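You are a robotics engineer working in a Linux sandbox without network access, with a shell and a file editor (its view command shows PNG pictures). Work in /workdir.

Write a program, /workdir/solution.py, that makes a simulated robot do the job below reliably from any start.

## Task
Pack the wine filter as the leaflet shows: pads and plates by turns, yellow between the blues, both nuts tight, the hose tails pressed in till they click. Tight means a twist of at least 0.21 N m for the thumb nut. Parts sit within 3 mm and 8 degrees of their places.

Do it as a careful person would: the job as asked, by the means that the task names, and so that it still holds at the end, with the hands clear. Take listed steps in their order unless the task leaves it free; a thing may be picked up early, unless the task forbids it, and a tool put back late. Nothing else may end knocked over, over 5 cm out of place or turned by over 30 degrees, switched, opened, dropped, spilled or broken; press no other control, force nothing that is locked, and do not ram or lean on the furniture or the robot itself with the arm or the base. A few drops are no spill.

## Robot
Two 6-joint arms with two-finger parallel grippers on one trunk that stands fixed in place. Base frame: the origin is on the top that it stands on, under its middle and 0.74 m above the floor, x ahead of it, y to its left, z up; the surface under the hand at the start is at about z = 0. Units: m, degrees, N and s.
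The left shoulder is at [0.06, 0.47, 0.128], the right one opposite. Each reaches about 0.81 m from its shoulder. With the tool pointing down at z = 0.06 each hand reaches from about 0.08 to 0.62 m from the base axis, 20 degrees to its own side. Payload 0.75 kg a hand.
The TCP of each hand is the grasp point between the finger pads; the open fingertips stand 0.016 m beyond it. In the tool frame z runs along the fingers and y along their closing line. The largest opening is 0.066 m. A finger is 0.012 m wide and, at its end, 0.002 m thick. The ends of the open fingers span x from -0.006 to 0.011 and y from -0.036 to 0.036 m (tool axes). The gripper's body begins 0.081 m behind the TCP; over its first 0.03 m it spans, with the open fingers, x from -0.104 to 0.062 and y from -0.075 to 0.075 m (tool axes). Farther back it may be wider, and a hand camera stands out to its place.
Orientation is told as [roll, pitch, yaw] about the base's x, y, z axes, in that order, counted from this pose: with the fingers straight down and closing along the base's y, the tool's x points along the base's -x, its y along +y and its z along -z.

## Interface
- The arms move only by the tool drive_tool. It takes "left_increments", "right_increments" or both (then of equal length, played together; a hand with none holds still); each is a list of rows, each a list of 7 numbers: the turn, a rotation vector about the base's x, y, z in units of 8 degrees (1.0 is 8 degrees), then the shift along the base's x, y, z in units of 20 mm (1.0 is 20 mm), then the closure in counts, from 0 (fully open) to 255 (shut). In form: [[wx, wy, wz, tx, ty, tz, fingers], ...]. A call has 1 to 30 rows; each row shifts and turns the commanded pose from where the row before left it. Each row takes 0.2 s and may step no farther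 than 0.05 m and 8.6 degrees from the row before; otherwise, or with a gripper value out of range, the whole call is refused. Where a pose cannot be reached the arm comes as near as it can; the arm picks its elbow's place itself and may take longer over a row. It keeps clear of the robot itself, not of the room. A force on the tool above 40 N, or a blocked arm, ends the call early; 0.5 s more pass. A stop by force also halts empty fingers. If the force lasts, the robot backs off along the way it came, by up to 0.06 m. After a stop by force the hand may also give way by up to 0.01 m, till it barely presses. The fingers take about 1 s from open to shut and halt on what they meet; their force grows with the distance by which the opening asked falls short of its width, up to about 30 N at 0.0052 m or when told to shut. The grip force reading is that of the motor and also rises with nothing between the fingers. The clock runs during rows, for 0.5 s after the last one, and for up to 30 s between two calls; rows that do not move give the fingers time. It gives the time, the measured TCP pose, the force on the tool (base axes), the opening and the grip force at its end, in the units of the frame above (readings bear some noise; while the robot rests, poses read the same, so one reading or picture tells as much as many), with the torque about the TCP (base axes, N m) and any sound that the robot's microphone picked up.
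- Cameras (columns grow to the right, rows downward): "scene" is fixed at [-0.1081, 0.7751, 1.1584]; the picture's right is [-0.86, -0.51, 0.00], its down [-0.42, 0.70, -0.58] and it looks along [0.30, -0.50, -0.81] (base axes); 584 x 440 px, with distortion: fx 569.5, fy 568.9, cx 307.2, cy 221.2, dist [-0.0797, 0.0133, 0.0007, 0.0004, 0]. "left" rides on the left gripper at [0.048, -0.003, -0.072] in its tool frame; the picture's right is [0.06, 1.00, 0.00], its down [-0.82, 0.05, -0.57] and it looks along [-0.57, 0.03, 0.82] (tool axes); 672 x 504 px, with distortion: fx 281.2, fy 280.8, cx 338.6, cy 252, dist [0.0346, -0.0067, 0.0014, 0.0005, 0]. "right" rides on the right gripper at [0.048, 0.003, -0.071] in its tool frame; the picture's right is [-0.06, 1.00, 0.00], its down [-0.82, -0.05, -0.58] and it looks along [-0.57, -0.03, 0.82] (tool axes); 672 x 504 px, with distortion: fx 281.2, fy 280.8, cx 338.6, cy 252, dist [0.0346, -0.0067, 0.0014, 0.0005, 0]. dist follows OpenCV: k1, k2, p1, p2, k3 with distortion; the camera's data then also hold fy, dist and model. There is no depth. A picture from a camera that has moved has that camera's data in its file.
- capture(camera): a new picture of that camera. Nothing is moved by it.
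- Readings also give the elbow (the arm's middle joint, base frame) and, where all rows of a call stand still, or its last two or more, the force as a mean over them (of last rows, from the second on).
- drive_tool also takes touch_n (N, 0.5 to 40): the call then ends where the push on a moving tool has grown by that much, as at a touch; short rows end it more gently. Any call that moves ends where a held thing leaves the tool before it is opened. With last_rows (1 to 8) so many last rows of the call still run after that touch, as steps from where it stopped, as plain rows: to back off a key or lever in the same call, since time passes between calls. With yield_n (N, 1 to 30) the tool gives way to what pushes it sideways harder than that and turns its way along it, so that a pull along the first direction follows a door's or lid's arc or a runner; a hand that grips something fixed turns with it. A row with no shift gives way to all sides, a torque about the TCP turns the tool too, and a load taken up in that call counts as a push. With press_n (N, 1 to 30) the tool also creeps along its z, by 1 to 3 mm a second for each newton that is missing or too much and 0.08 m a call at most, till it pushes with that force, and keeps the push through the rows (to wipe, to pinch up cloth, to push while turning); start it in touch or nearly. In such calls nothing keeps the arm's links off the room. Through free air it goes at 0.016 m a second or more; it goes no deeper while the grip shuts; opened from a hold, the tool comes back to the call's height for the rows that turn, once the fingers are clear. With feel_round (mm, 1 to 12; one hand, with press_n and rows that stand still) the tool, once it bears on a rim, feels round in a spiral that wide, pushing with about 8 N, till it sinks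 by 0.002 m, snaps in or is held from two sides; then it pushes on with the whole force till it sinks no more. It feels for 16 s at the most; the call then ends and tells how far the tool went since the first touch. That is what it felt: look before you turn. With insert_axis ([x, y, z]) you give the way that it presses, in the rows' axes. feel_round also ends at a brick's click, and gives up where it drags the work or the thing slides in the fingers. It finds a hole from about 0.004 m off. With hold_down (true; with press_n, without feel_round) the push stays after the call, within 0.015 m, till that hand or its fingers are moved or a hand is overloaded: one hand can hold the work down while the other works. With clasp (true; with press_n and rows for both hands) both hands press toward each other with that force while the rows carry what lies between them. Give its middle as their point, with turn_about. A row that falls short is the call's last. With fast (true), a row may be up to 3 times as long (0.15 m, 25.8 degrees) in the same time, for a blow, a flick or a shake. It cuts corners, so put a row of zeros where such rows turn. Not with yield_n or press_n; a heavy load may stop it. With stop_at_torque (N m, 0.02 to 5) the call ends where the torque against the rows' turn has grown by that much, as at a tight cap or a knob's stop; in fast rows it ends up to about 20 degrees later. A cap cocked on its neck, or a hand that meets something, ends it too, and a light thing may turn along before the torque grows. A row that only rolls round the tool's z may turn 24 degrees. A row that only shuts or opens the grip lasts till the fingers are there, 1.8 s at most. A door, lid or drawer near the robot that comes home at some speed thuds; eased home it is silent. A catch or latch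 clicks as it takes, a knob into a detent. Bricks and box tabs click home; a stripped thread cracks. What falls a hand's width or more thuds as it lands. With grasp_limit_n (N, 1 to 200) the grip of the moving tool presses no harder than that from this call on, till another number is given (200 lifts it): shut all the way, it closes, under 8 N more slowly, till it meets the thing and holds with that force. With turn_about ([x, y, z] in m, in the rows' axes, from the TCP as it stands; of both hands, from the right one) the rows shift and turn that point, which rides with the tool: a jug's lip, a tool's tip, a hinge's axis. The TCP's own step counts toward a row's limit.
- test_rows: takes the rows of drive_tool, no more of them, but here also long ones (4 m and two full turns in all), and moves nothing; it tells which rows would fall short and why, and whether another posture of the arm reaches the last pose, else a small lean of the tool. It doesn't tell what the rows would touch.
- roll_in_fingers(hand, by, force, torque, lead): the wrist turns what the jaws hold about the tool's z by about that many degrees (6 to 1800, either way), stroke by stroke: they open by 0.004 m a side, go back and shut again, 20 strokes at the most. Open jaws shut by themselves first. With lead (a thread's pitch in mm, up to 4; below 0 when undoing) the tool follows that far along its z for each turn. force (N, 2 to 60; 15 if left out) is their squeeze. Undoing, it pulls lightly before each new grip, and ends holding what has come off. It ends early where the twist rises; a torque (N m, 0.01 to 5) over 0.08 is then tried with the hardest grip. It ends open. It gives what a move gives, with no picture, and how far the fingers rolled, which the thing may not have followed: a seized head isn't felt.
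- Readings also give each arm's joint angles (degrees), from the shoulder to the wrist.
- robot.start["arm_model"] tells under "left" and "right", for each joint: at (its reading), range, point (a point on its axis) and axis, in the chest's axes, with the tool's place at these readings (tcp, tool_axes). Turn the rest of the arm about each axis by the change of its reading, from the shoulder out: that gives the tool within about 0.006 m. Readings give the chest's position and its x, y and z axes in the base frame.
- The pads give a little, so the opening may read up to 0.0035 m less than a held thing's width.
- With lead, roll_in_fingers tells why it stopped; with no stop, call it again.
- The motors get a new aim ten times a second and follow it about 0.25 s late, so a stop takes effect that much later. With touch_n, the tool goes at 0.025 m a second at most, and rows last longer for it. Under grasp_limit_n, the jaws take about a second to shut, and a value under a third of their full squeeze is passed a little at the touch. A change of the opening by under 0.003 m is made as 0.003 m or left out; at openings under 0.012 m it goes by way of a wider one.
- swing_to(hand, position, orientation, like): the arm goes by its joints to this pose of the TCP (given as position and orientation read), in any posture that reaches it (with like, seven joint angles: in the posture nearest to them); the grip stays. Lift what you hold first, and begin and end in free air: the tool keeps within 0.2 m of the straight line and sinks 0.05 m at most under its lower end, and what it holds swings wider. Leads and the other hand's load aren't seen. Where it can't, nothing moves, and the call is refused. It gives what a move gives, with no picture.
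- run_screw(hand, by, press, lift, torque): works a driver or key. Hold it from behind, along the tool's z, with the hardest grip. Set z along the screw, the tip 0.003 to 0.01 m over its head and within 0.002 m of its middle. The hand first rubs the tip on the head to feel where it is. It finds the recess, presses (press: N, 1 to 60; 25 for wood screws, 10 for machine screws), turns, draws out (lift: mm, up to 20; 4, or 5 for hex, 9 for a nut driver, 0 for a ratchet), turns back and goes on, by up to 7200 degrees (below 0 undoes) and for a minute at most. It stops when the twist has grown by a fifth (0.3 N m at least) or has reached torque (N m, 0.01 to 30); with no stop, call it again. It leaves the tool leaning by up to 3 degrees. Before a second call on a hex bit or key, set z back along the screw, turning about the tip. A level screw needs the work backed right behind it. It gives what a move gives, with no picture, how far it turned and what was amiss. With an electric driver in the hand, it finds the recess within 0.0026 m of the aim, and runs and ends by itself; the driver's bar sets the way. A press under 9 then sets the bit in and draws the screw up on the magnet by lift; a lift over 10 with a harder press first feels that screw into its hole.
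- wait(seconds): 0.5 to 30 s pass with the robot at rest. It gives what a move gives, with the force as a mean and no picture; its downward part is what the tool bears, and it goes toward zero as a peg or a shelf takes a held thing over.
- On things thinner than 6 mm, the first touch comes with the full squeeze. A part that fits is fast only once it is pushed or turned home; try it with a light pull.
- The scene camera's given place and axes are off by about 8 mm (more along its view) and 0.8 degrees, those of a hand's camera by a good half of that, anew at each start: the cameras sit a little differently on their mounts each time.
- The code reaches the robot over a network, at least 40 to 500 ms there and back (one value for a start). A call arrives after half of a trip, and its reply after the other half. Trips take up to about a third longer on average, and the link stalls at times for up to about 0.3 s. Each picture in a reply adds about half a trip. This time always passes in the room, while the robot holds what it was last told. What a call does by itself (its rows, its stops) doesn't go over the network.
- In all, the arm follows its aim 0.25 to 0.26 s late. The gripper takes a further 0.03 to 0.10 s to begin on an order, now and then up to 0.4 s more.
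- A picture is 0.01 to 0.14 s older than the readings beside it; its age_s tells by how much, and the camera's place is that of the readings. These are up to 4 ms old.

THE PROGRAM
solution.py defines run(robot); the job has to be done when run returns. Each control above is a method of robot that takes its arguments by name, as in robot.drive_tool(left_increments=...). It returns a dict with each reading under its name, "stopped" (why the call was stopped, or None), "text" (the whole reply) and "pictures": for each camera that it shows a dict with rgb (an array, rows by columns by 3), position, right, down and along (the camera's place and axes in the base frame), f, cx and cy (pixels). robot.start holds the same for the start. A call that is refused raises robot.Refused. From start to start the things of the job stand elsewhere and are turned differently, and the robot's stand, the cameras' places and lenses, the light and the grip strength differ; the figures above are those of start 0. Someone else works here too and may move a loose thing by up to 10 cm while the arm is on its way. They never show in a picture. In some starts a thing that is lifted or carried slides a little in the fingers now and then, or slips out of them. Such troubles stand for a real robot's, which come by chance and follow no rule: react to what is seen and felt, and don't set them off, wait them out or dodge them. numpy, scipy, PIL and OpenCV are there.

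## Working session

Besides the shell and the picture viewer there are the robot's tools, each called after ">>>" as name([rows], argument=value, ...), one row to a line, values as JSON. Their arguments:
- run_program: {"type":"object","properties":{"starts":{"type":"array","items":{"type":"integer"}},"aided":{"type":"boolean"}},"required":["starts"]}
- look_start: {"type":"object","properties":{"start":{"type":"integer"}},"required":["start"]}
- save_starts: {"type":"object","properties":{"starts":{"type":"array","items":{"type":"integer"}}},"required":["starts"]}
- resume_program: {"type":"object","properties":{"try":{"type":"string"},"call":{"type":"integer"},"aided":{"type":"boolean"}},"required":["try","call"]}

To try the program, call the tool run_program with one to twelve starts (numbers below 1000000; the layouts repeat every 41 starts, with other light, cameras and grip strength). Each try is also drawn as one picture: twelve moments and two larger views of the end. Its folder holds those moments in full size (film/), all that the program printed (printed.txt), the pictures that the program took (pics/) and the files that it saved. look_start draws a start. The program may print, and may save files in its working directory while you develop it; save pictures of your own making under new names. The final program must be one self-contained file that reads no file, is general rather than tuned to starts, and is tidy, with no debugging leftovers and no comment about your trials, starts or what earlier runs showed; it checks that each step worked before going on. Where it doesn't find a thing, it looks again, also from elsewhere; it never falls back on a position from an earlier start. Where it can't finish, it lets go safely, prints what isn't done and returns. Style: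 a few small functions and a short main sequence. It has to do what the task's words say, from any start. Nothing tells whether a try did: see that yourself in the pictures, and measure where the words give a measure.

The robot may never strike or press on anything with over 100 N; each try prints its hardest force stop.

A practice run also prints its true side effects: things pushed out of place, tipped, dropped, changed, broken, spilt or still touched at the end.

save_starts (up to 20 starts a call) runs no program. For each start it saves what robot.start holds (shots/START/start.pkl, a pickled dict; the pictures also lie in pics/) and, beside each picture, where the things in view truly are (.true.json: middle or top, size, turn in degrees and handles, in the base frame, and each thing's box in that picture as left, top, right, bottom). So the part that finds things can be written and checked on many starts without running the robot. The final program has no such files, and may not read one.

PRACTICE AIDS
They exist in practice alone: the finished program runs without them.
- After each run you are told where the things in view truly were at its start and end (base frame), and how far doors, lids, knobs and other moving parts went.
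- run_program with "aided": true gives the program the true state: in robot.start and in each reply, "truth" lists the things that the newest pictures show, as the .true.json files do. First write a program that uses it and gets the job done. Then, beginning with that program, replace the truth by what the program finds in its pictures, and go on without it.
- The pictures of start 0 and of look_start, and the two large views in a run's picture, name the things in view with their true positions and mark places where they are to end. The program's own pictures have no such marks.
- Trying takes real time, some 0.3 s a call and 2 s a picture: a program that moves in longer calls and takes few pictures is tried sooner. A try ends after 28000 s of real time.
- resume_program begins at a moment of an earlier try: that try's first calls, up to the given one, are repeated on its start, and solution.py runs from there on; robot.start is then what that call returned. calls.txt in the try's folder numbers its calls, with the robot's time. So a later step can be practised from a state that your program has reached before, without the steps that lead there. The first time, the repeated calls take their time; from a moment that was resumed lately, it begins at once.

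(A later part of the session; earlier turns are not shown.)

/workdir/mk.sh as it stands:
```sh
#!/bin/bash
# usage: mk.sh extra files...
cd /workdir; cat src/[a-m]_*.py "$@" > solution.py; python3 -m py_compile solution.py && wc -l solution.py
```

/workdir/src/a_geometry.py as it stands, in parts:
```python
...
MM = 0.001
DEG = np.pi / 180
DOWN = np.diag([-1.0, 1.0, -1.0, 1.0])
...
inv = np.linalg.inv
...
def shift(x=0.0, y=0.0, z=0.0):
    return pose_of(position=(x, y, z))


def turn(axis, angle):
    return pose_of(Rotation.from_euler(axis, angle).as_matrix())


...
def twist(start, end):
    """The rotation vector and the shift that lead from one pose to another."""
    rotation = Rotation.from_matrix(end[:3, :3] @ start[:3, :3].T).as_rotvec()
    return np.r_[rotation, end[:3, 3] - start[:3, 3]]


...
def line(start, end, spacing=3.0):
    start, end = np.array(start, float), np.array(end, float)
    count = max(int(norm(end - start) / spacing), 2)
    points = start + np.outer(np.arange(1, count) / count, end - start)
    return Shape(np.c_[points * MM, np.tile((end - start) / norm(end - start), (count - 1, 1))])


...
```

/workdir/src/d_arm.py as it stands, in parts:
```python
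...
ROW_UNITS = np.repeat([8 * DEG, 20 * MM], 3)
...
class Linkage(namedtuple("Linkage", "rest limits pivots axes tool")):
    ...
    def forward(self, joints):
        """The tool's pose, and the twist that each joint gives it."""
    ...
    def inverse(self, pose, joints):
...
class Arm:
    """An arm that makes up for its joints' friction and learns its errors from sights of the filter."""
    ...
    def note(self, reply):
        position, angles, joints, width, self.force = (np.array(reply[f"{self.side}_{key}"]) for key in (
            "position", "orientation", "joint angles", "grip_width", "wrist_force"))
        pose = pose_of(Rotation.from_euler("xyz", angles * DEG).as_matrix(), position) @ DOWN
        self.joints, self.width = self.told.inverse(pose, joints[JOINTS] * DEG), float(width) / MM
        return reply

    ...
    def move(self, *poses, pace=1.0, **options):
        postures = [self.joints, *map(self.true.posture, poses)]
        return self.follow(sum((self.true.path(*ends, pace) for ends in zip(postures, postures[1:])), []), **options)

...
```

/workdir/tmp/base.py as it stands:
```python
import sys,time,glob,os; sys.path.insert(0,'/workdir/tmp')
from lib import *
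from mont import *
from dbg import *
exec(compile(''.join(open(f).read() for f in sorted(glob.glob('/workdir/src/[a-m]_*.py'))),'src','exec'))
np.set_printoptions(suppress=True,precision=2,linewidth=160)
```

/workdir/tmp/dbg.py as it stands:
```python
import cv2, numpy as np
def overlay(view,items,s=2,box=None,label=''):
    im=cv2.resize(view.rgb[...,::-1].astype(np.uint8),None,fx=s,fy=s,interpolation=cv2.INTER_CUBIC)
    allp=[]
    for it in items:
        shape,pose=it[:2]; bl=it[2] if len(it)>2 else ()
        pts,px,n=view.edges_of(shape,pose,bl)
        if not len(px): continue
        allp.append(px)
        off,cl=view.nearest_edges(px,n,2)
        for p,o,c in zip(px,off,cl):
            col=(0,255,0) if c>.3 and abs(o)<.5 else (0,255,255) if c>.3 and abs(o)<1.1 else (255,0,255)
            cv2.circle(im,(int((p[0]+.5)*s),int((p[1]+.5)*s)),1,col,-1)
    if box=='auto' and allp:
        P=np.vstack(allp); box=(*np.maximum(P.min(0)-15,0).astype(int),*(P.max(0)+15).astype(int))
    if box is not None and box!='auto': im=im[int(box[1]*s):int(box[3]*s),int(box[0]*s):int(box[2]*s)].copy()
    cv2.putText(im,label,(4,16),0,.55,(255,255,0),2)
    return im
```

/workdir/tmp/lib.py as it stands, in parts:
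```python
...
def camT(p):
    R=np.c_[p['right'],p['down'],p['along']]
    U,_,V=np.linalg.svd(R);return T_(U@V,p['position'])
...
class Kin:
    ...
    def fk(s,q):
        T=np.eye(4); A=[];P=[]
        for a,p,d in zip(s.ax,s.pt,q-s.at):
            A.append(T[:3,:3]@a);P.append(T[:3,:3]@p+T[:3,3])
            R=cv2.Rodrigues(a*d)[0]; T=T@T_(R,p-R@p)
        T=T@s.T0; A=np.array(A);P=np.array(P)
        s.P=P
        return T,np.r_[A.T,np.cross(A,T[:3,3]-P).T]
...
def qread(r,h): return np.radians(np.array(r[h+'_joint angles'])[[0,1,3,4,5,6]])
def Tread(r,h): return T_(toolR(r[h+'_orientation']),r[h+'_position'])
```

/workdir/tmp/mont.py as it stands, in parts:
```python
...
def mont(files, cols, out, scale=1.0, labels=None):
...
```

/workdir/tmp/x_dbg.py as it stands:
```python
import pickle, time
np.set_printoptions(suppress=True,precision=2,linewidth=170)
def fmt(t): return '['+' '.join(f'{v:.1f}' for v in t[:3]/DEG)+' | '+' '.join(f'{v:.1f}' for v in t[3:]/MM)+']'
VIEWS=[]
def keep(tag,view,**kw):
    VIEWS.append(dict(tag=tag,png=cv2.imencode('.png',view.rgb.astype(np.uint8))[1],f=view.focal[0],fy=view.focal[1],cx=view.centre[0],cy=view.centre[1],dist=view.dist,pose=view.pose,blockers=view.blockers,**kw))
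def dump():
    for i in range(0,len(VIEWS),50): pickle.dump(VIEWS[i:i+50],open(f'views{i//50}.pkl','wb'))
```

```bash
cd /workdir; cat > tmp/an7.py <<'E'
exec(open('tmp/base.py').read())
np.set_printoptions(precision=3)
L=pickle.load(open(f'runs/005_start4/log.pkl','rb')); S=L[0][3]; h='right'; kin=Kin(S,h)
E=[];C=[];C2=[]
for tag,hh,c,r in L[1:]:
    if hh!=h: continue
    q=qread(r,h); T=Tread(r,h); e=twist(kin.fk(q)[0],T); E.append(np.r_[e[:3]/DEG,e[3:]/MM])
    if r['pictures']:
        p=r['pictures'][h]; C.append(inv(T)@camT(p)); C2.append(inv(kin.fk(q)[0])@camT(p))
E=np.array(E); print(E.mean(0),E.std(0))
for X in(C,C2):
    D=np.array([twist(X[0],c) for c in X]); print((D[:,:3]/DEG).std(0),(D[:,3:]/MM).std(0))
print({k:v for k,v in p.items() if k!='rgb'})
n=0
for tag,hh,c,r in L[1:]:
    if hh==h and tag in('creep','step0'):
        n+=1
        if 3<n<30: print(tag,r[h+'_joint angles'],r[h+'_position'],r[h+'_orientation'],r[h+'_wrist_force'],r[h+'_elbow'])
E
python3 tmp/an7.py
```

```text
[ 0.023 -0.004 -0.003 -0.254 -0.035  0.147] [0.047 0.047 0.049 0.267 0.196 0.319]
[0.033 0.045 0.038] [0.16  0.15  0.197]
[0.033 0.056 0.038] [0.221 0.182 0.292]
{'position': array([ 0.276, -0.058,  0.204]), 'right': array([-0.584,  0.812,  0.008]), 'down': array([0.643, 0.456, 0.615]), 'along': array([ 0.496,  0.364, -0.788]), 'f': 281.2, 'cx': 338.6, 'cy': 252.0, 'fy': 280.8, 'dist': array([ 0.035, -0.007,  0.001,  0.001,  0.   ]), 'model': 'radial', 'age_s': 0.117}
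creep [55.5, 24.5, 0.0, 74.1, 7.1, 74.7, -35.8] [0.3229, -0.0454, 0.1346] [1.9, -9.6, 89.6] [-4.6, -9.0, -1.3] [0.1611, -0.3227, 0.3761]
creep [55.5, 24.5, 0.0, 74.1, 7.1, 74.7, -35.8] [0.3229, -0.0454, 0.1346] [1.9, -9.6, 89.6] [-6.1, -7.6, -1.5] [0.1611, -0.3227, 0.3761]
creep [55.5, 24.5, 0.0, 74.1, 7.1, 74.7, -35.8] [0.3229, -0.0454, 0.1346] [1.9, -9.6, 89.6] [-6.1, -8.2, -1.2] [0.1611, -0.3227, 0.3761]
step0 [55.5, 24.6, 0.0, 74.0, 7.1, 74.6, -35.8] [0.3234, -0.0448, 0.1342] [1.9, -9.6, 89.6] [-6.0, -7.5, -1.2] [0.161, -0.322, 0.3759]
step0 [55.5, 24.9, 0.0, 73.6, 7.1, 74.6, -35.8] [0.324, -0.0438, 0.134] [1.8, -9.7, 89.6] [-6.4, -8.9, -1.4] [0.162, -0.322, 0.3751]
step0 [55.5, 24.9, 0.0, 73.6, 7.1, 74.6, -35.8] [0.3242, -0.0435, 0.1338] [1.8, -9.7, 89.6] [-6.3, -8.7, -1.3] [0.162, -0.321, 0.3751]
step0 [55.4, 25.1, 0.0, 73.0, 7.1, 74.8, -35.9] [0.326, -0.0423, 0.135] [1.7, -9.8, 89.6] [-6.2, -9.1, -2.3] [0.163, -0.3208, 0.3739]
step0 [55.3, 25.3, 0.0, 72.8, 7.1, 74.8, -35.9] [0.3269, -0.0421, 0.1348] [1.7, -9.8, 89.6] [-6.2, -9.2, -2.6] [0.1639, -0.3201, 0.3739]
step0 [55.3, 25.5, 0.0, 72.6, 7.1, 74.9, -36.0] [0.3278, -0.0416, 0.1348] [1.7, -9.8, 89.6] [-6.6, -9.0, -2.8] [0.164, -0.3201, 0.3729]
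step0 [55.1, 25.5, 0.0, 72.6, 7.1, 74.9, -36.2] [0.3291, -0.0424, 0.1347] [1.6, -9.8, 89.6] [-3.3, -6.2, -1.1] [0.1649, -0.32, 0.373]
step0 [55.0, 25.5, 0.0, 72.6, 7.1, 74.9, -36.2] [0.3295, -0.0426, 0.1347] [1.6, -9.8, 89.6] [-6.5, -7.7, -2.6] [0.1649, -0.32, 0.373]
step0 [55.0, 25.5, 0.0, 72.6, 7.1, 74.9, -36.2] [0.3295, -0.0426, 0.1347] [1.6, -9.8, 89.6] [-6.4, -7.2, -1.5] [0.1649, -0.32, 0.373]
step0 [55.0, 25.5, 0.0, 72.6, 7.1, 74.9, -36.2] [0.3295, -0.0426, 0.1347] [1.6, -9.8, 89.6] [-3.7, -4.8, -1.7] [0.1649, -0.32, 0.373]
step0 [55.0, 25.5, 0.0, 72.6, 7.1, 74.9, -36.2] [0.3295, -0.0426, 0.1347] [1.6, -9.8, 89.6] [-4.6, -6.4, -1.9] [0.1649, -0.32, 0.373]
step0 [55.0, 25.5, 0.0, 72.6, 7.1, 74.9, -36.2] [0.3295, -0.0426, 0.1347] [1.6, -9.8, 89.6] [-0.7, -1.3, 1.1] [0.1649, -0.32, 0.373]
step0 [55.0, 25.5, 0.0, 72.6, 7.1, 74.9, -36.2] [0.3295, -0.0426, 0.1347] [1.6, -9.8, 89.6] [1.8, 2.3, 1.5] [0.1649, -0.32, 0.373]
step0 [55.2, 25.5, 0.0, 72.6, 7.1, 74.8, -36.1] [0.3283, -0.042, 0.1345] [1.6, -9.9, 89.6] [3.3, 5.1, 2.4] [0.1639, -0.3201, 0.3729]
step0 [55.2, 25.5, 0.0, 72.7, 7.1, 74.8, -36.0] [0.3279, -0.042, 0.134] [1.7, -9.8, 89.6] [4.3, 5.6, 2.0] [0.1639, -0.3201, 0.3729]
step0 [55.5, 25.5, 0.0, 72.9, 7.1, 74.7, -35.8] [0.3259, -0.0413, 0.1326] [1.8, -9.7, 89.6] [4.3, 5.3, 3.0] [0.1639, -0.319, 0.3731]
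step0 [55.6, 25.5, 0.0, 73.4, 7.1, 74.5, -35.7] [0.3245, -0.0418, 0.1304] [1.9, -9.5, 89.6] [5.5, 8.1, 2.2] [0.1631, -0.3191, 0.3727]
step0 [55.7, 25.5, 0.0, 73.4, 7.1, 74.5, -35.6] [0.324, -0.0415, 0.1302] [1.9, -9.5, 89.5] [6.3, 7.4, 1.4] [0.1631, -0.3191, 0.3727]
step0 [55.7, 25.5, 0.0, 73.6, 7.1, 74.4, -35.5] [0.3229, -0.0418, 0.1291] [2.0, -9.3, 89.5] [6.6, 8.5, 1.2] [0.1631, -0.3191, 0.3727]
step0 [55.9, 25.5, 0.0, 74.2, 7.1, 74.1, -35.4] [0.321, -0.0423, 0.1261] [2.2, -9.1, 89.5] [7.8, 10.2, -0.1] [0.1631, -0.3191, 0.3727]
step0 [55.9, 25.5, 0.0, 74.2, 7.1, 74.1, -35.4] [0.3207, -0.0423, 0.1259] [2.2, -9.1, 89.5] [7.6, 10.9, 0.9] [0.162, -0.3188, 0.373]
step0 [56.1, 25.4, 0.0, 74.4, 7.1, 74.1, -35.3] [0.3193, -0.0422, 0.1253] [2.2, -9.0, 89.5] [7.6, 10.6, 1.8] [0.162, -0.3188, 0.373]
step0 [56.2, 25.3, 0.0, 74.5, 7.0, 74.1, -35.1] [0.3184, -0.042, 0.1262] [2.2, -9.0, 89.5] [7.3, 10.0, 0.7] [0.1608, -0.319, 0.3741]
```

```bash
cd /workdir; cat > tmp/x_e2.py <<'E'
def run(robot):
    a=Arm(robot,'right'); b=Arm(robot,'left'); b.move(shift(.27,.36,.22)@DOWN)
    P=shift(.33,-.05,.14)@turn('z',-80*DEG)@DOWN
    r=robot.swing_to(hand='right',position=[.33,-.05,.14],orientation=[0,0,-80]); a.note(r); print(r['text'][:300])
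    qc=a.told.inverse(P,a.joints); log=[]
    def step(dq,tag,n=1,hold=0):
        nonlocal qc
        A=[a.told.forward(qc+dq*k/n)[0] for k in range(n+1)]; qc=qc+dq
        rows=[[*map(float,twist(x,y)/ROW_UNITS),0] for x,y in zip(A,A[1:])]+[[0]*7]*hold
        r=a.note(robot.drive_tool(right_increments=rows))
        log.append((tag,qc.copy(),a.joints,{k:v for k,v in r.items() if k.startswith('right') or k=='time_s'}))
    for j in range(6):
        e=np.eye(6)[j]*DEG*(.1 if j in(1,2) else .04)
        for s,n in((1,25),(-1,40),(1,15)):
            for k in range(n): step(s*e,f'ramp{j}')
    for j in range(6):
        e=np.eye(6)[j]*DEG*(2 if j in(1,2) else .6)
        for n in(1,4):
            for s in(1,-1,1,-1):
                step(s*e,f'jump{j}_{n}',n); step(0*e,f'rest{j}')
    pickle.dump((robot.start|{'pictures':None},log),open('log.pkl','wb'))
E
./mk.sh tmp/x_dbg.py tmp/x_e2.py
```

```text
527 solution.py
```

>>> run_program(starts=[0])

```text
start 0: the program ran to its end; ended at 456 s after 578 calls; force stops 0; side effects: none; picture: runs/007_start0/film.png
truly, at the start (base frame, m): filter pad middle [0.311, 0.392, 0.018], turned -110.0 degrees; blue filter plate middle [0.196, -0.267, 0.02], turned -83.0 degrees; filter pad middle [0.393, 0.363, 0.018], turned -110.0 degrees; yellow filter plate middle [0.369, -0.247, 0.02], turned -83.0 degrees; filter pad middle [0.474, 0.333, 0.018], turned -110.0 degrees; blue filter plate middle [0.282, -0.257, 0.02], turned -83.0 degrees; filter pad middle [0.556, 0.304, 0.018], turned -110.0 degrees; pressure plate middle [0.455, -0.236, 0.028], turned -83.0 degrees; thick washer middle [0.204, 0.088, 0.018], turned -75.0 degrees; thick washer middle [0.243, -0.059, 0.018], turned -75.0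 degrees; thumb nut middle [0.189, 0.144, 0.016], turned -75.0 degrees; hose tail middle [0.217, 0.038, 0.033], turned -75.0 degrees; thumb nut middle [0.275, -0.123, 0.016], turned 164.0 degrees; hose tail middle [0.229, -0.009, 0.033], turned -75.0 degrees; fittings block middle [0.223, 0.015, 0.01], turned -75.0 degrees; plate rest middle [0.325, -0.252, 0.008], turned -83.0 degrees
truly, at the end (base frame, m): filter pad middle [0.311, 0.392, 0.018], turned -110.0 degrees; blue filter plate middle [0.196, -0.267, 0.02], turned -83.0 degrees; filter pad middle [0.393, 0.363, 0.018], turned -110.0 degrees; yellow filter plate middle [0.369, -0.247, 0.02], turned -83.0 degrees; filter pad middle [0.474, 0.333, 0.018], turned -110.0 degrees; blue filter plate middle [0.282, -0.257, 0.02], turned -83.0 degrees; filter pad middle [0.556, 0.304, 0.018], turned -110.0 degrees; pressure plate middle [0.455, -0.236, 0.028], turned -83.0 degrees; thick washer middle [0.204, 0.088, 0.018], turned -75.0 degrees; thick washer middle [0.243, -0.059, 0.018], turned -75.0 degrees; thumb nut middle [0.189, 0.144, 0.016], turned -75.0 degrees; hose tail middle [0.217, 0.038, 0.033], turned -75.0 degrees; thumb nut middle [0.275, -0.123, 0.016], turned 164.0 degrees; hose tail middle [0.229, -0.009, 0.033], turned -75.0 degrees; fittings block middle [0.223, 0.015, 0.01], turned -75.0 degrees; plate rest middle [0.325, -0.252, 0.008], turned -83.0 degrees
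time_s: 4.6
left_position: [0.2689, 0.361, 0.2252]
left_orientation: [-0.3, -0.2, 0.1]
left_wrist_force: [5.2, -2.9, 4.4]
left_moment: [0.12, 0.15, 0.03]
left_grip_width: 0.066
left_grip_force: 0.0
left_joint angles: [27.4, -23.5, 0.0, 113.9, 0.2, 89.3, 27.5]
left_elbow: [0.0021, 0.5001, 0.4271]
rig
```

```bash
cd /workdir; cat > tmp/plot.py <<'E'
import cv2,numpy as np
COL=[(200,0,0),(0,0,220),(0,150,0),(200,0,200),(0,160,200),(100,100,100),(0,0,0)]
def plot(series,w=640,h=400,title='',dots=True):
    im=np.full((h,w,3),255,np.uint8)
    series=[(np.arange(len(s)),np.asarray(s)) if not isinstance(s,tuple) else tuple(map(np.asarray,s)) for s in series]
    X=np.concatenate([s[0] for s in series]);Y=np.concatenate([s[1] for s in series])
    x0,x1,y0,y1=X.min(),X.max()+1e-9,Y.min(),Y.max()+1e-9
    fx=lambda x:(45+(x-x0)/(x1-x0)*(w-55)); fy=lambda y:(h-22-(y-y0)/(y1-y0)*(h-44))
    def ticks(a,b):
        s=10**np.floor(np.log10((b-a)/5)); s*=[1,2,5,10][int(np.searchsorted([1.5,3.5,7.5],(b-a)/5/s))]
        return np.arange(np.ceil(a/s),b/s)*s
    for y in ticks(y0,y1): cv2.line(im,(45,int(fy(y))),(w,int(fy(y))),(225,225,225)); cv2.putText(im,f'{y:.3g}',(2,int(fy(y))+4),0,.4,(0,0,0))
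    for x in ticks(x0,x1): cv2.line(im,(int(fx(x)),20),(int(fx(x)),h-20),(225,225,225)); cv2.putText(im,f'{x:.3g}',(int(fx(x))-8,h-6),0,.4,(0,0,0))
    for (x,y),c in zip(series,COL*3):
        p=np.c_[fx(x),fy(y)].astype(np.int32); cv2.polylines(im,[p],False,c,1,cv2.LINE_AA)
        if dots:
            for q in p: cv2.circle(im,tuple(map(int,q)),2,c,-1)
    cv2.putText(im,title,(50,14),0,.5,(0,0,0)); return im
E
cat > tmp/an8.py <<'E'
exec(open('tmp/base.py').read())
from plot import plot
S,L=pickle.load(open(sorted(glob.glob('runs/*_start0/log.pkl'))[-1],'rb')); ims=[]
for kind in('ramp','jump'):
  for j in range(6):
    R=[l for l in L if l[0].startswith(f'{kind}{j}') or kind=='jump' and l[0]==f'rest{j}']
    qc=np.array([l[1] for l in R])/DEG; q=np.array([l[2] for l in R])/DEG; qr=np.array([qread(l[3],'right') for l in R])/DEG
    ims.append(plot([qc[:,j]-qc[0,j],q[:,j]-qc[0,j],qr[:,j]-qc[0,j]],660,330,f'{kind} {j} cmd blue, ik red, read green'))
mont(ims,3,'tmp/m0.png')
E
python3 tmp/an8.py
```

```text
(no output)
```

View /workdir/tmp/m0.png

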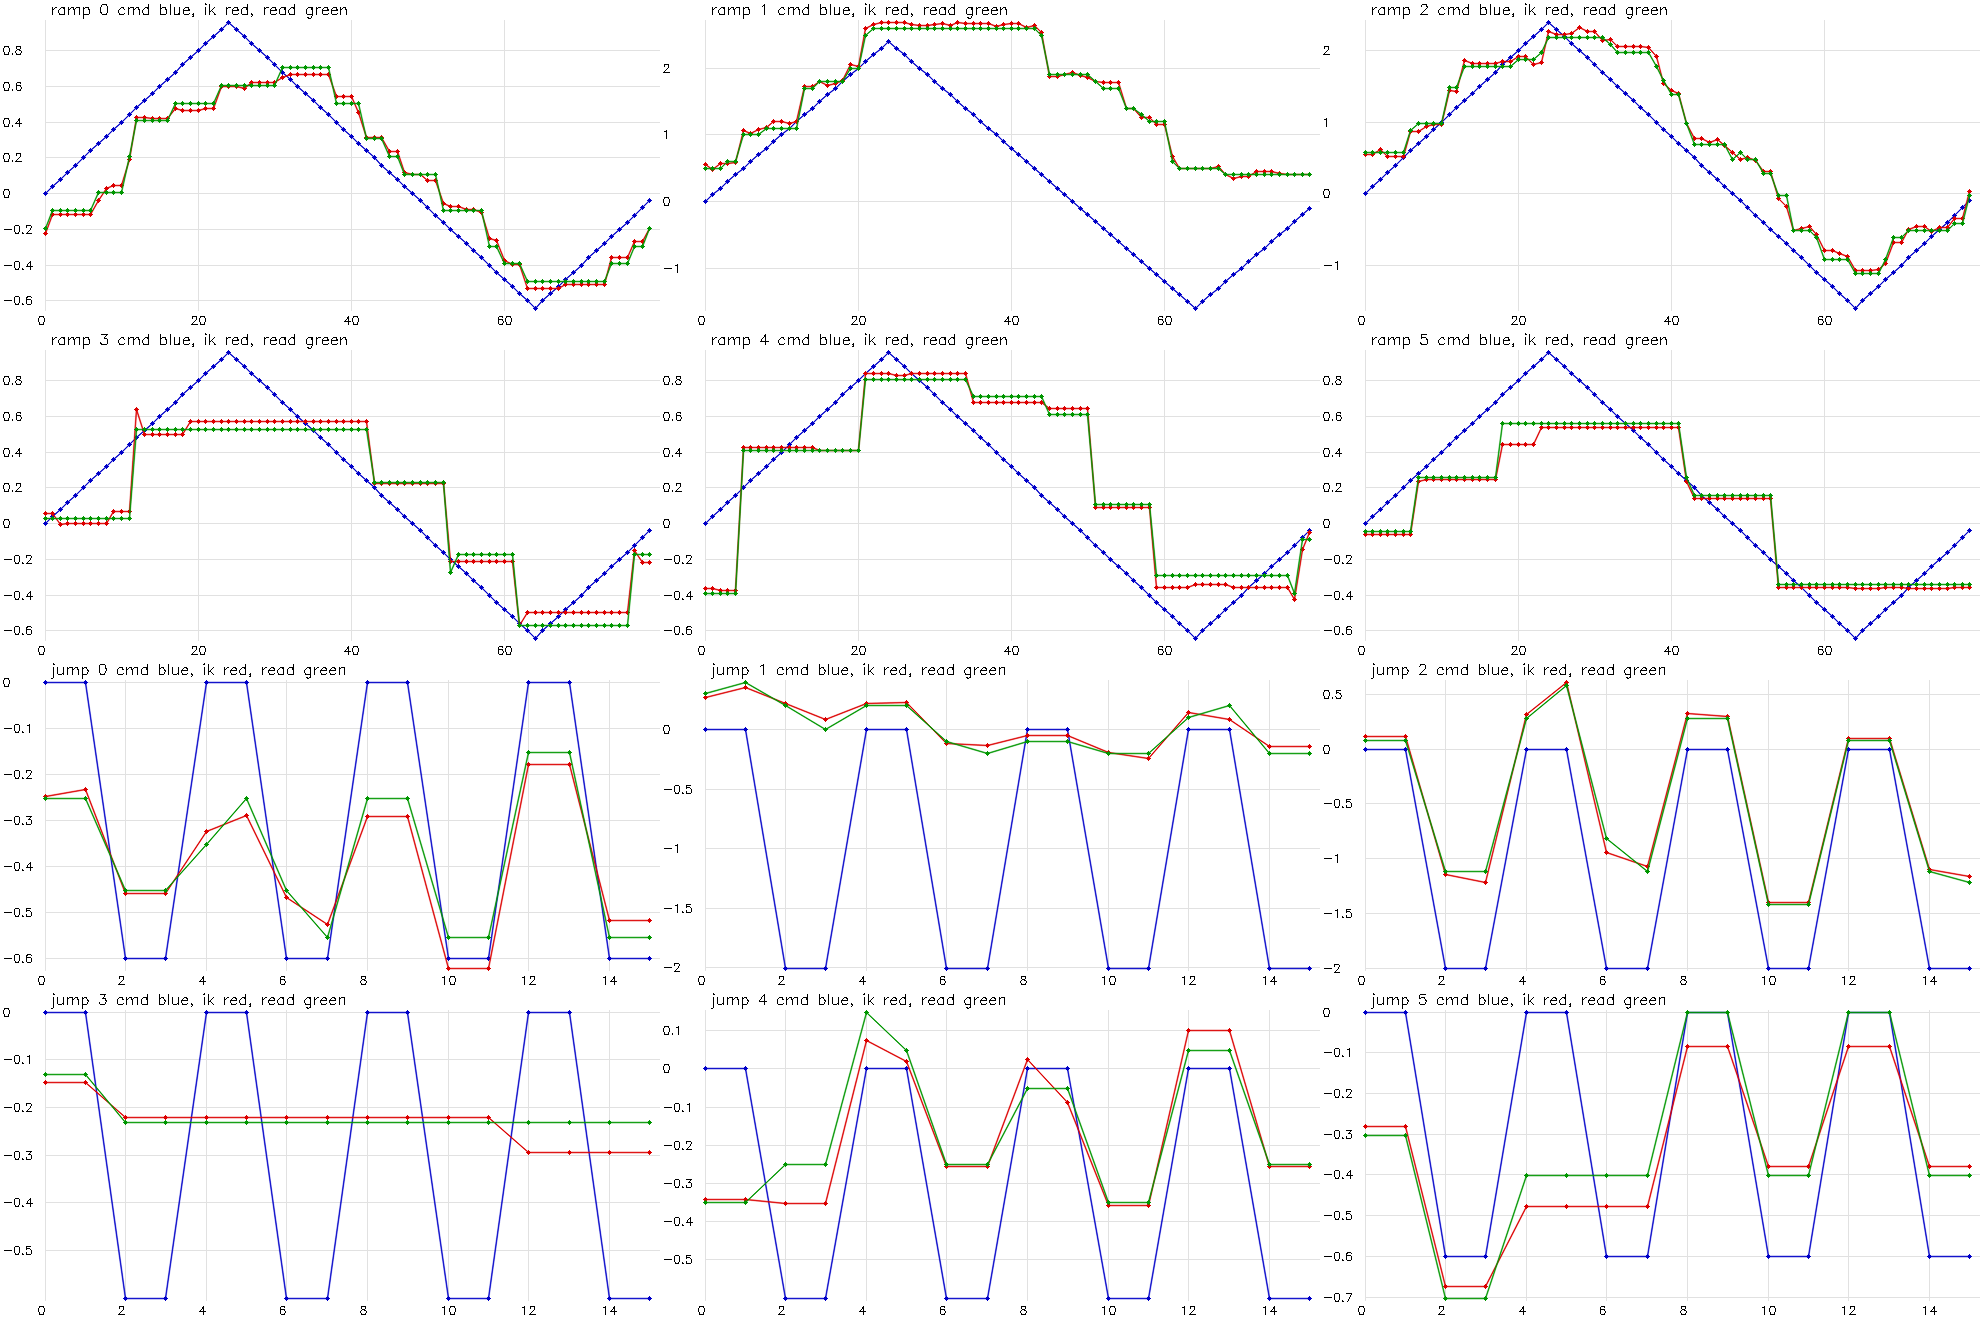

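```bash
cd /workdir; cat > tmp/an9.py <<'E'
exec(open('tmp/base.py').read())
from plot import plot
S,L=pickle.load(open(sorted(glob.glob('runs/*_start0/log.pkl'))[-1],'rb')); ims=[]; kin=Kin(S,'right')
qc=np.array([l[1] for l in L])/DEG; q=np.array([l[2] for l in L])/DEG
tau=np.array([kin.fk(l[2])[1].T@np.r_[l[3]['right_moment'],l[3]['right_wrist_force']] for l in L])
for j in range(6):
    e=qc[:,j]-q[:,j]; k,b=np.polyfit(e,tau[:,j],1); print(j,k,b,np.std(tau[:,j]-k*e-b))
    ims.append(plot([e,(tau[:,j]-b)/k if j<3 else -tau[:,j],(q[:,j]-q[0,j]).clip(-1.5,1.5)],1990,220,f'{j} cmd-q blue, torque red, q green',False))
mont(ims,1,'tmp/m0.png')
E
python3 tmp/an9.py
```

```text
0 -0.588916336834031 0.007301864433518043 0.24380126396343924
1 -1.107797958915381 -0.9857619176893909 0.7314928038008888
2 -1.573395496140452 -0.6031671870348332 1.4417076903574793
3 -0.000690549361731047 -0.010241805051927726 0.10781380701420641
4 -1.333361284673362 0.04265582843821699 0.9159406913346869
5 -0.015485597744645816 -0.00043388839574526095 0.023206346587043375
```

View /workdir/tmp/m0.png

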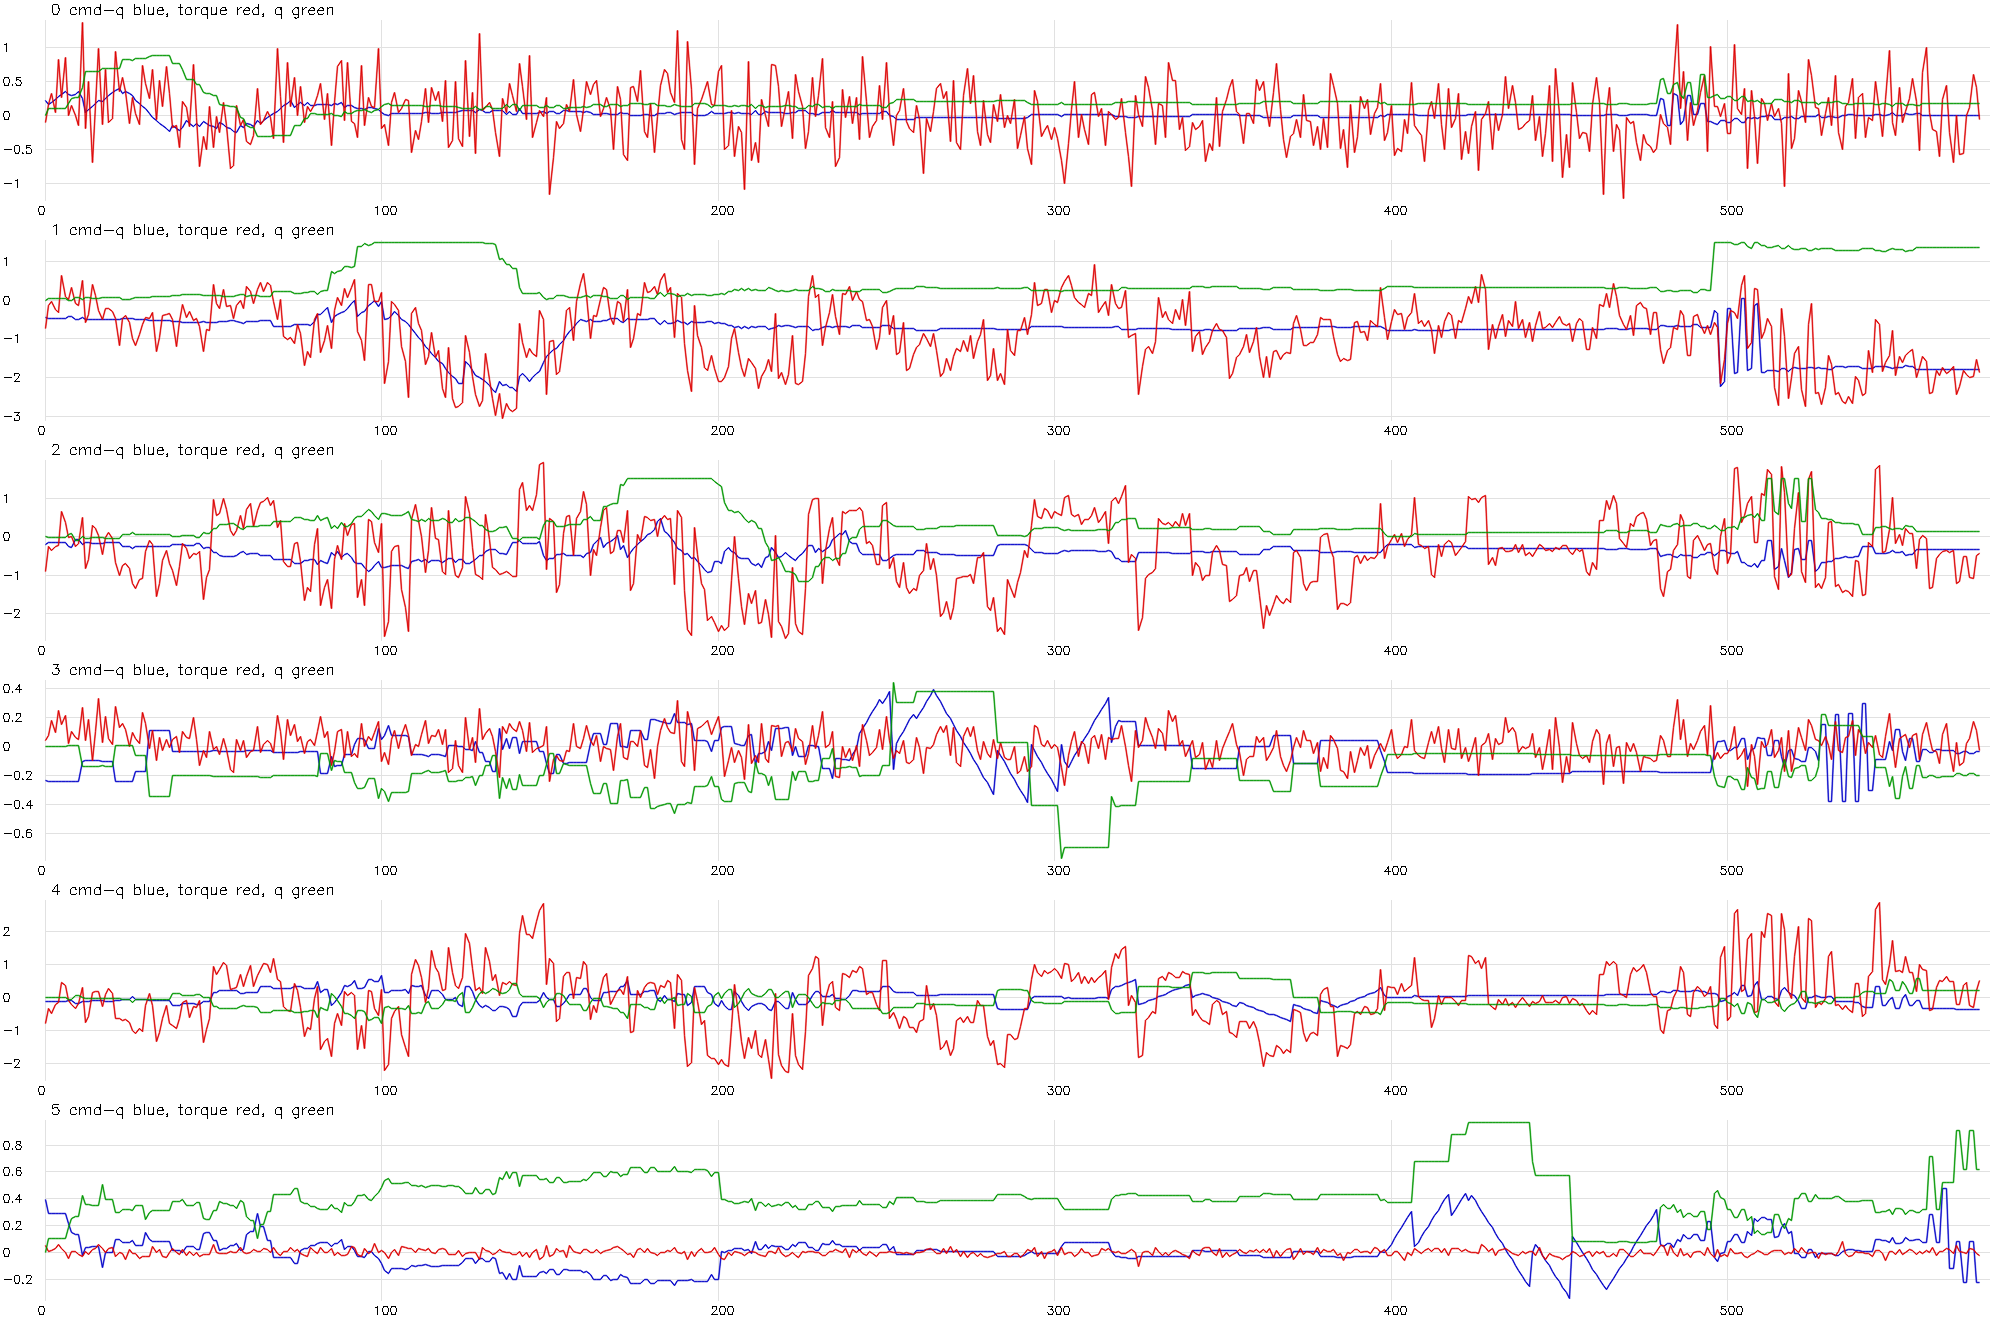

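```bash
cd /workdir; cat > tmp/an10.py <<'E'
exec(open('tmp/base.py').read())
S,L=pickle.load(open(sorted(glob.glob('runs/*_start0/log.pkl'))[-1],'rb')); kin=Kin(S,'right')
for i in list(range(96,112))+list(range(256,284))+list(range(400,426)):
    t,qc,q,r=L[i]; e=twist(kin.fk(q)[0],kin.fk(qc)[0])
    print(i,t,r['right_joint angles'],np.round(e[:3]/DEG,1),np.round(e[3:]/MM,1),r['right_wrist_force'],r['right_moment'],round(r['time_s']-L[i-1][3]['time_s'],1))
E
python3 tmp/an10.py | sed 's/, / /g; s/  */ /g'
```

```text
96 ramp1 [57.1 31.5 0.0 65.0 0.0 85.7 137.2] [ 0.4 -0.3 0.1] [0.1 2. 5.9] [1.5 1.8 3.3] [-0.19 0.11 -0.01] 0.8
97 ramp1 [57.1 31.5 0.0 65.0 0.0 85.7 137.2] [ 0.3 -0.2 0.1] [-0. 1.9 5. ] [1.3 1.7 3.3] [-0.2 0.12 0.01] 0.7
98 ramp1 [57.1 31.5 0.0 65.0 0.0 85.7 137.2] [ 0.2 -0.2 0.1] [0.1 1.6 4. ] [0.0 -0.5 2.4] [-0.21 0.1 0.07] 0.8
99 ramp1 [57.1 31.7 0.0 65.0 0.0 85.7 137.2] [ 0.4 -0.1 0.1] [-0.4 1.5 4.8] [-0.5 -2.9 1.9] [0.05 0.04 0.0] 0.7
100 ramp1 [57.2 31.7 0.0 65.1 0.0 85.5 137.3] [ 0.2 -0. 0.1] [0.1 1.1 4.4] [1.1 2.1 2.8] [-0.14 0.17 0.01] 0.8
101 ramp1 [57.2 32.2 0.0 65.0 -0.1 86.0 137.3] [ 1. -0.5 0.1] [1.1 2.6 8.3] [-6.7 -10.1 -2.8] [0.15 -0.09 0.0] 0.7
102 ramp1 [57.2 32.3 0.0 65.0 -0.1 86.0 137.3] [ 1. -0.5 0.1] [1. 2.7 8. ] [-6.4 -8.8 -1.4] [0.09 -0.06 -0.04] 0.8
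103 ramp1 [57.2 32.3 0.0 65.0 -0.1 85.9 137.3] [ 0.8 -0.4 0.1] [0.8 2.3 7.2] [-0.9 -1.8 2.4] [-0.18 0.11 0.0] 0.7
104 ramp1 [57.2 32.3 0.0 65.0 -0.1 85.9 137.3] [ 0.7 -0.4 0.1] [0.8 2.3 6.3] [-0.2 -1.1 2.2] [-0.18 0.09 0.02] 0.8
105 ramp1 [57.2 32.3 0.0 65.0 -0.1 85.9 137.3] [ 0.8 -0.4 0.1] [0.8 2.3 7.2] [-0.2 -0.3 1.8] [-0.15 0.11 -0.02] 0.7
106 ramp1 [57.2 32.3 0.0 65.0 -0.1 85.9 137.3] [ 0.9 -0.5 0.1] [0.8 2.4 8.1] [-3.1 -5.2 -0.6] [0.04 -0.06 0.05] 0.8
107 ramp1 [57.2 32.3 0.0 65.0 -0.1 85.9 137.3] [ 1. -0.5 0.1] [0.9 2.5 8.9] [-4.3 -7.3 -1.6] [0.09 -0.15 0.04] 0.7
108 ramp1 [57.2 32.3 0.0 65.0 -0.1 86.1 137.3] [ 1.2 -0.7 0.2] [1.3 3. 9.8] [-5.3 -8.8 -3.7] [0.18 -0.13 0.03] 0.8
109 ramp1 [57.2 32.3 0.0 64.9 0.1 85.8 137.3] [ 0.8 -0.6 0.1] [0.8 1.4 9.8] [2.0 4.2 1.5] [-0.2 0.07 0.03] 0.8
110 ramp1 [57.2 32.3 0.0 64.9 0.1 85.8 137.3] [ 0.9 -0.7 0.1] [ 0.8 1.3 10.6] [3.4 5.8 1.7] [-0.19 0.04 0.0] 0.7
111 ramp1 [57.2 32.3 0.0 64.9 0.1 85.8 137.3] [ 1. -0.7 0.1] [ 0.7 1.3 11.5] [2.2 4.1 0.4] [0.01 -0.09 0.03] 0.8
256 ramp3 [57.3 30.3 0.0 64.7 0.6 86.0 137.2] [ 1. -0.4 -0. ] [0.6 1. 8.8] [-2.3 -3.4 -2.4] [0.2 -0.01 0.0] 0.7
257 ramp3 [57.3 30.3 0.0 64.7 0.6 86.0 137.2] [ 1. -0.4 -0.1] [0.5 1.1 8.8] [-3.1 -4.4 -2.3] [0.17 -0.02 -0.01] 0.8
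258 ramp3 [57.3 30.3 0.0 64.7 0.6 86.0 137.2] [ 1. -0.4 -0.1] [0.4 1.1 8.8] [-3.2 -4.4 -1.5] [0.15 -0.06 -0.02] 0.7
259 ramp3 [57.3 30.3 0.0 64.7 0.6 86.0 137.2] [ 1. -0.4 -0.1] [0.3 1.2 8.8] [-3.3 -5.5 -1.2] [0.17 -0.13 0.0] 0.8
260 ramp3 [57.3 30.3 0.0 64.7 0.6 86.0 137.2] [ 1.1 -0.4 -0.1] [0.1 1.3 8.8] [-2.0 -3.0 -0.6] [0.0 0.0 0.0] 0.8
261 ramp3 [57.3 30.3 0.0 64.7 0.6 86.0 137.2] [ 1.1 -0.4 -0.1] [0. 1.4 8.8] [-2.7 -2.4 0.0] [0.01 -0.01 0.01] 0.7
262 ramp3 [57.3 30.3 0.0 64.7 0.6 86.0 137.2] [ 1.1 -0.3 -0.1] [-0.1 1.5 8.8] [0.8 1.3 -0.3] [0.04 -0.02 0.02] 0.8
263 ramp3 [57.3 30.3 0.0 64.7 0.6 86.0 137.2] [ 1.1 -0.3 -0.1] [-0.2 1.6 8.8] [-1.6 -2.1 -1.0] [0.11 -0.1 0.03] 0.7
264 ramp3 [57.3 30.3 0.0 64.7 0.6 86.0 137.2] [ 1.1 -0.3 -0.1] [-0.3 1.7 8.8] [-0.8 -1.4 -0.2] [0.12 -0.07 0.01] 0.8
265 ramp3 [57.3 30.3 0.0 64.7 0.6 86.0 137.2] [ 1.1 -0.3 -0.1] [-0.2 1.6 8.8] [-1.4 -3.0 -1.1] [0.08 -0.04 -0.01] 0.7
266 ramp3 [57.3 30.3 0.0 64.7 0.6 86.1 137.2] [ 1.1 -0.3 -0.1] [0.1 1.6 8.7] [-4.4 -7.9 -2.9] [0.17 -0.13 -0.01] 0.8
267 ramp3 [57.3 30.3 0.0 64.7 0.6 86.1 137.2] [ 1.1 -0.4 -0.1] [0.2 1.6 8.7] [-4.3 -7.4 -2.6] [0.16 -0.11 0.03] 0.8
268 ramp3 [57.3 30.3 0.0 64.7 0.6 86.1 137.2] [ 1.1 -0.4 -0.1] [0.3 1.5 8.7] [-3.8 -6.7 -1.9] [0.17 -0.17 -0.01] 0.7
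269 ramp3 [57.3 30.3 0.0 64.7 0.6 86.1 137.2] [ 1. -0.4 -0.1] [0.5 1.4 8.7] [-5.6 -8.1 -2.5] [0.16 -0.09 0.04] 0.8
270 ramp3 [57.3 30.3 0.0 64.7 0.6 86.1 137.2] [ 1. -0.5 -0.1] [0.6 1.3 8.7] [-4.2 -7.7 -1.7] [0.16 -0.1 0.0] 0.7
271 ramp3 [57.3 30.3 0.0 64.7 0.6 86.1 137.2] [ 1. -0.5 -0.1] [0.7 1.3 8.8] [-2.5 -3.1 -1.0] [0.09 -0.02 0.02] 0.8
272 ramp3 [57.3 30.3 0.0 64.7 0.6 86.1 137.2] [ 1. -0.5 -0. ] [0.8 1.2 8.8] [-2.5 -2.7 -1.2] [0.1 -0.05 -0.03] 0.7
273 ramp3 [57.3 30.3 0.0 64.7 0.6 86.1 137.2] [ 0.9 -0.6 -0. ] [0.9 1.1 8.8] [-2.0 -3.8 -0.5] [0.07 -0.03 0.01] 0.8
274 ramp3 [57.3 30.3 0.0 64.7 0.6 86.1 137.2] [ 0.9 -0.6 -0. ] [1. 1. 8.8] [-1.3 -3.4 -1.2] [0.11 -0.05 -0.04] 0.8
275 ramp3 [57.3 30.3 0.0 64.7 0.6 86.1 137.2] [ 0.9 -0.6 -0. ] [1.2 1. 8.8] [-2.2 -3.8 -0.3] [0.09 -0.09 -0.01] 0.7
276 ramp3 [57.3 30.3 0.0 64.7 0.6 86.1 137.2] [ 0.9 -0.7 -0. ] [1.3 0.9 8.8] [-1.6 -3.8 -1.5] [0.05 -0.02 0.0] 0.8
277 ramp3 [57.3 30.3 0.0 64.7 0.6 86.1 137.2] [ 0.9 -0.7 -0. ] [1.4 0.8 8.8] [-0.6 -0.3 -0.4] [-0.02 -0.04 -0.03] 0.9
278 ramp3 [57.3 30.3 0.0 64.7 0.6 86.1 137.2] [ 0.8 -0.7 -0. ] [1.5 0.7 8.8] [-1.1 -0.7 0.0] [-0.01 -0.02 -0.01] 0.7
279 ramp3 [57.3 30.3 0.0 64.7 0.6 86.1 137.2] [ 0.8 -0.8 -0. ] [1.6 0.7 8.8] [-0.6 -1.3 0.8] [0.04 -0.02 -0.03] 0.8
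280 ramp3 [57.3 30.3 0.0 64.7 0.6 86.1 137.2] [ 0.8 -0.8 -0. ] [1.7 0.6 8.8] [-4.0 -5.5 -3.0] [0.13 -0.11 -0.04] 0.7
281 ramp3 [57.3 30.3 0.0 64.7 0.6 86.1 137.2] [ 0.8 -0.8 -0. ] [1.9 0.5 8.8] [-4.7 -6.4 -2.6] [0.09 -0.08 -0.03] 0.8
282 ramp3 [57.3 30.3 0.0 64.7 0.6 86.1 137.2] [ 0.8 -0.9 -0. ] [2. 0.4 8.8] [-3.9 -6.4 -1.2] [0.14 -0.1 -0.02] 0.7
283 ramp3 [57.3 30.3 0.0 64.5 0.3 86.5 137.2] [ 1.1 -0.7 -0. ] [1.5 1.5 7.7] [-6.3 -9.6 -3.2] [0.23 -0.07 -0.01] 0.8
400 ramp5 [57.3 30.3 0.0 64.6 0.2 86.1 137.2] [ 0.7 -0.7 -0. ] [0.8 0.3 7.9] [0.6 0.7 0.5] [0.06 -0.15 -0.02] 0.7
401 ramp5 [57.3 30.3 0.0 64.6 0.2 86.1 137.2] [ 0.7 -0.7 -0.1] [0.8 0.3 7.9] [-0.1 1.1 1.2] [0.06 -0.16 0.01] 0.8
402 ramp5 [57.3 30.3 0.0 64.6 0.2 86.1 137.2] [ 0.7 -0.7 -0.1] [0.8 0.3 7.9] [-0.6 0.1 0.9] [0.1 -0.1 0.01] 0.7
403 ramp5 [57.3 30.3 0.0 64.6 0.2 86.1 137.2] [ 0.7 -0.7 -0.2] [0.8 0.3 7.9] [0.2 1.6 1.0] [0.06 -0.14 -0.03] 0.8
404 ramp5 [57.3 30.3 0.0 64.6 0.2 86.1 137.2] [ 0.7 -0.7 -0.2] [0.8 0.3 7.9] [-0.1 0.2 0.0] [0.11 -0.12 -0.06] 0.8
405 ramp5 [57.3 30.3 0.0 64.6 0.2 86.1 137.2] [ 0.7 -0.7 -0.2] [0.8 0.3 7.9] [0.0 0.6 0.7] [0.1 -0.13 0.0] 0.7
406 ramp5 [57.3 30.3 0.0 64.6 0.2 86.1 137.2] [ 0.7 -0.7 -0.3] [0.8 0.3 7.9] [1.0 0.6 1.0] [0.08 -0.15 -0.02] 0.8
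407 ramp5 [57.3 30.3 0.0 64.6 0.2 86.1 137.5] [ 0.7 -0.7 -0. ] [0.9 0.4 8. ] [3.7 6.0 2.8] [-0.17 0.11 0.03] 0.7
408 ramp5 [57.3 30.3 0.0 64.6 0.2 86.1 137.5] [ 0.7 -0.7 -0.1] [0.9 0.3 8. ] [0.0 0.5 0.8] [-0.05 0.04 0.01] 0.8
409 ramp5 [57.3 30.3 0.0 64.6 0.2 86.1 137.5] [ 0.7 -0.7 -0.1] [0.9 0.3 8. ] [-0.2 0.4 1.0] [-0.08 0.05 -0.01] 0.7
410 ramp5 [57.3 30.3 0.0 64.6 0.2 86.1 137.5] [ 0.7 -0.7 -0.1] [0.9 0.3 8. ] [-0.6 0.5 0.7] [-0.13 0.0 0.02] 0.8
411 ramp5 [57.3 30.3 0.0 64.6 0.2 86.1 137.5] [ 0.7 -0.7 -0.2] [0.9 0.3 8. ] [0.1 -0.1 1.0] [-0.07 0.05 0.03] 0.8
412 ramp5 [57.3 30.3 0.0 64.6 0.2 86.1 137.5] [ 0.7 -0.7 -0.2] [0.9 0.3 8. ] [-2.2 -3.9 0.3] [-0.05 -0.03 0.01] 0.7
413 ramp5 [57.3 30.3 0.0 64.6 0.2 86.1 137.5] [ 0.7 -0.7 -0.3] [0.9 0.3 8. ] [-1.8 -2.8 -1.1] [0.0 -0.02 0.03] 0.8
414 ramp5 [57.3 30.3 0.0 64.6 0.2 86.1 137.5] [ 0.7 -0.7 -0.3] [0.9 0.3 8. ] [0.9 0.3 0.7] [-0.08 0.03 0.03] 0.7
415 ramp5 [57.3 30.3 0.0 64.6 0.2 86.1 137.5] [ 0.7 -0.7 -0.3] [0.9 0.3 8. ] [-0.4 -0.3 0.1] [-0.11 0.05 0.0] 0.8
416 ramp5 [57.3 30.3 0.0 64.6 0.2 86.1 137.5] [ 0.7 -0.7 -0.4] [0.9 0.3 8. ] [-0.2 0.7 1.0] [-0.09 0.06 0.03] 0.7
417 ramp5 [57.3 30.3 0.0 64.6 0.2 86.1 137.5] [ 0.7 -0.7 -0.4] [0.9 0.3 8. ] [0.5 0.0 1.4] [-0.06 0.0 -0.02] 0.8
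418 ramp5 [57.3 30.3 0.0 64.6 0.2 86.1 137.8] [ 0.7 -0.7 -0.3] [0.9 0.3 8. ] [0.0 0.3 1.2] [-0.06 0.02 0.03] 0.7
419 ramp5 [57.3 30.3 0.0 64.6 0.2 86.1 137.8] [ 0.7 -0.7 -0.3] [0.9 0.3 8. ] [-0.2 -0.3 -0.1] [-0.03 0.05 0.03] 0.8
420 ramp5 [57.3 30.3 0.0 64.6 0.2 86.1 137.8] [ 0.7 -0.7 -0.3] [0.9 0.3 8. ] [-0.2 -1.1 0.9] [-0.06 0.0 0.03] 0.8
421 ramp5 [57.3 30.3 0.0 64.6 0.2 86.1 137.8] [ 0.7 -0.7 -0.4] [0.9 0.3 8. ] [-0.7 0.3 0.8] [-0.09 -0.02 0.01] 0.7
422 ramp5 [57.3 30.3 0.0 64.6 0.2 86.1 137.8] [ 0.7 -0.7 -0.4] [0.9 0.3 8. ] [-0.3 0.0 1.6] [-0.06 -0.01 0.02] 0.8
423 ramp5 [57.3 30.3 0.0 64.6 0.2 86.1 137.8] [ 0.7 -0.7 -0.4] [0.9 0.4 8.1] [3.4 6.5 2.6] [-0.16 0.07 0.01] 0.7
424 ramp5 [57.3 30.3 0.0 64.6 0.2 86.1 137.8] [ 0.7 -0.7 -0.4] [0.9 0.4 8.1] [3.8 6.3 2.3] [-0.19 0.12 0.0] 0.8
425 ramp5 [57.3 30.3 0.0 64.6 0.2 86.1 137.8] [ 0.7 -0.7 -0.4] [0.9 0.4 8.1] [3.4 5.2 3.2] [-0.19 0.06 0.0] 0.7
```

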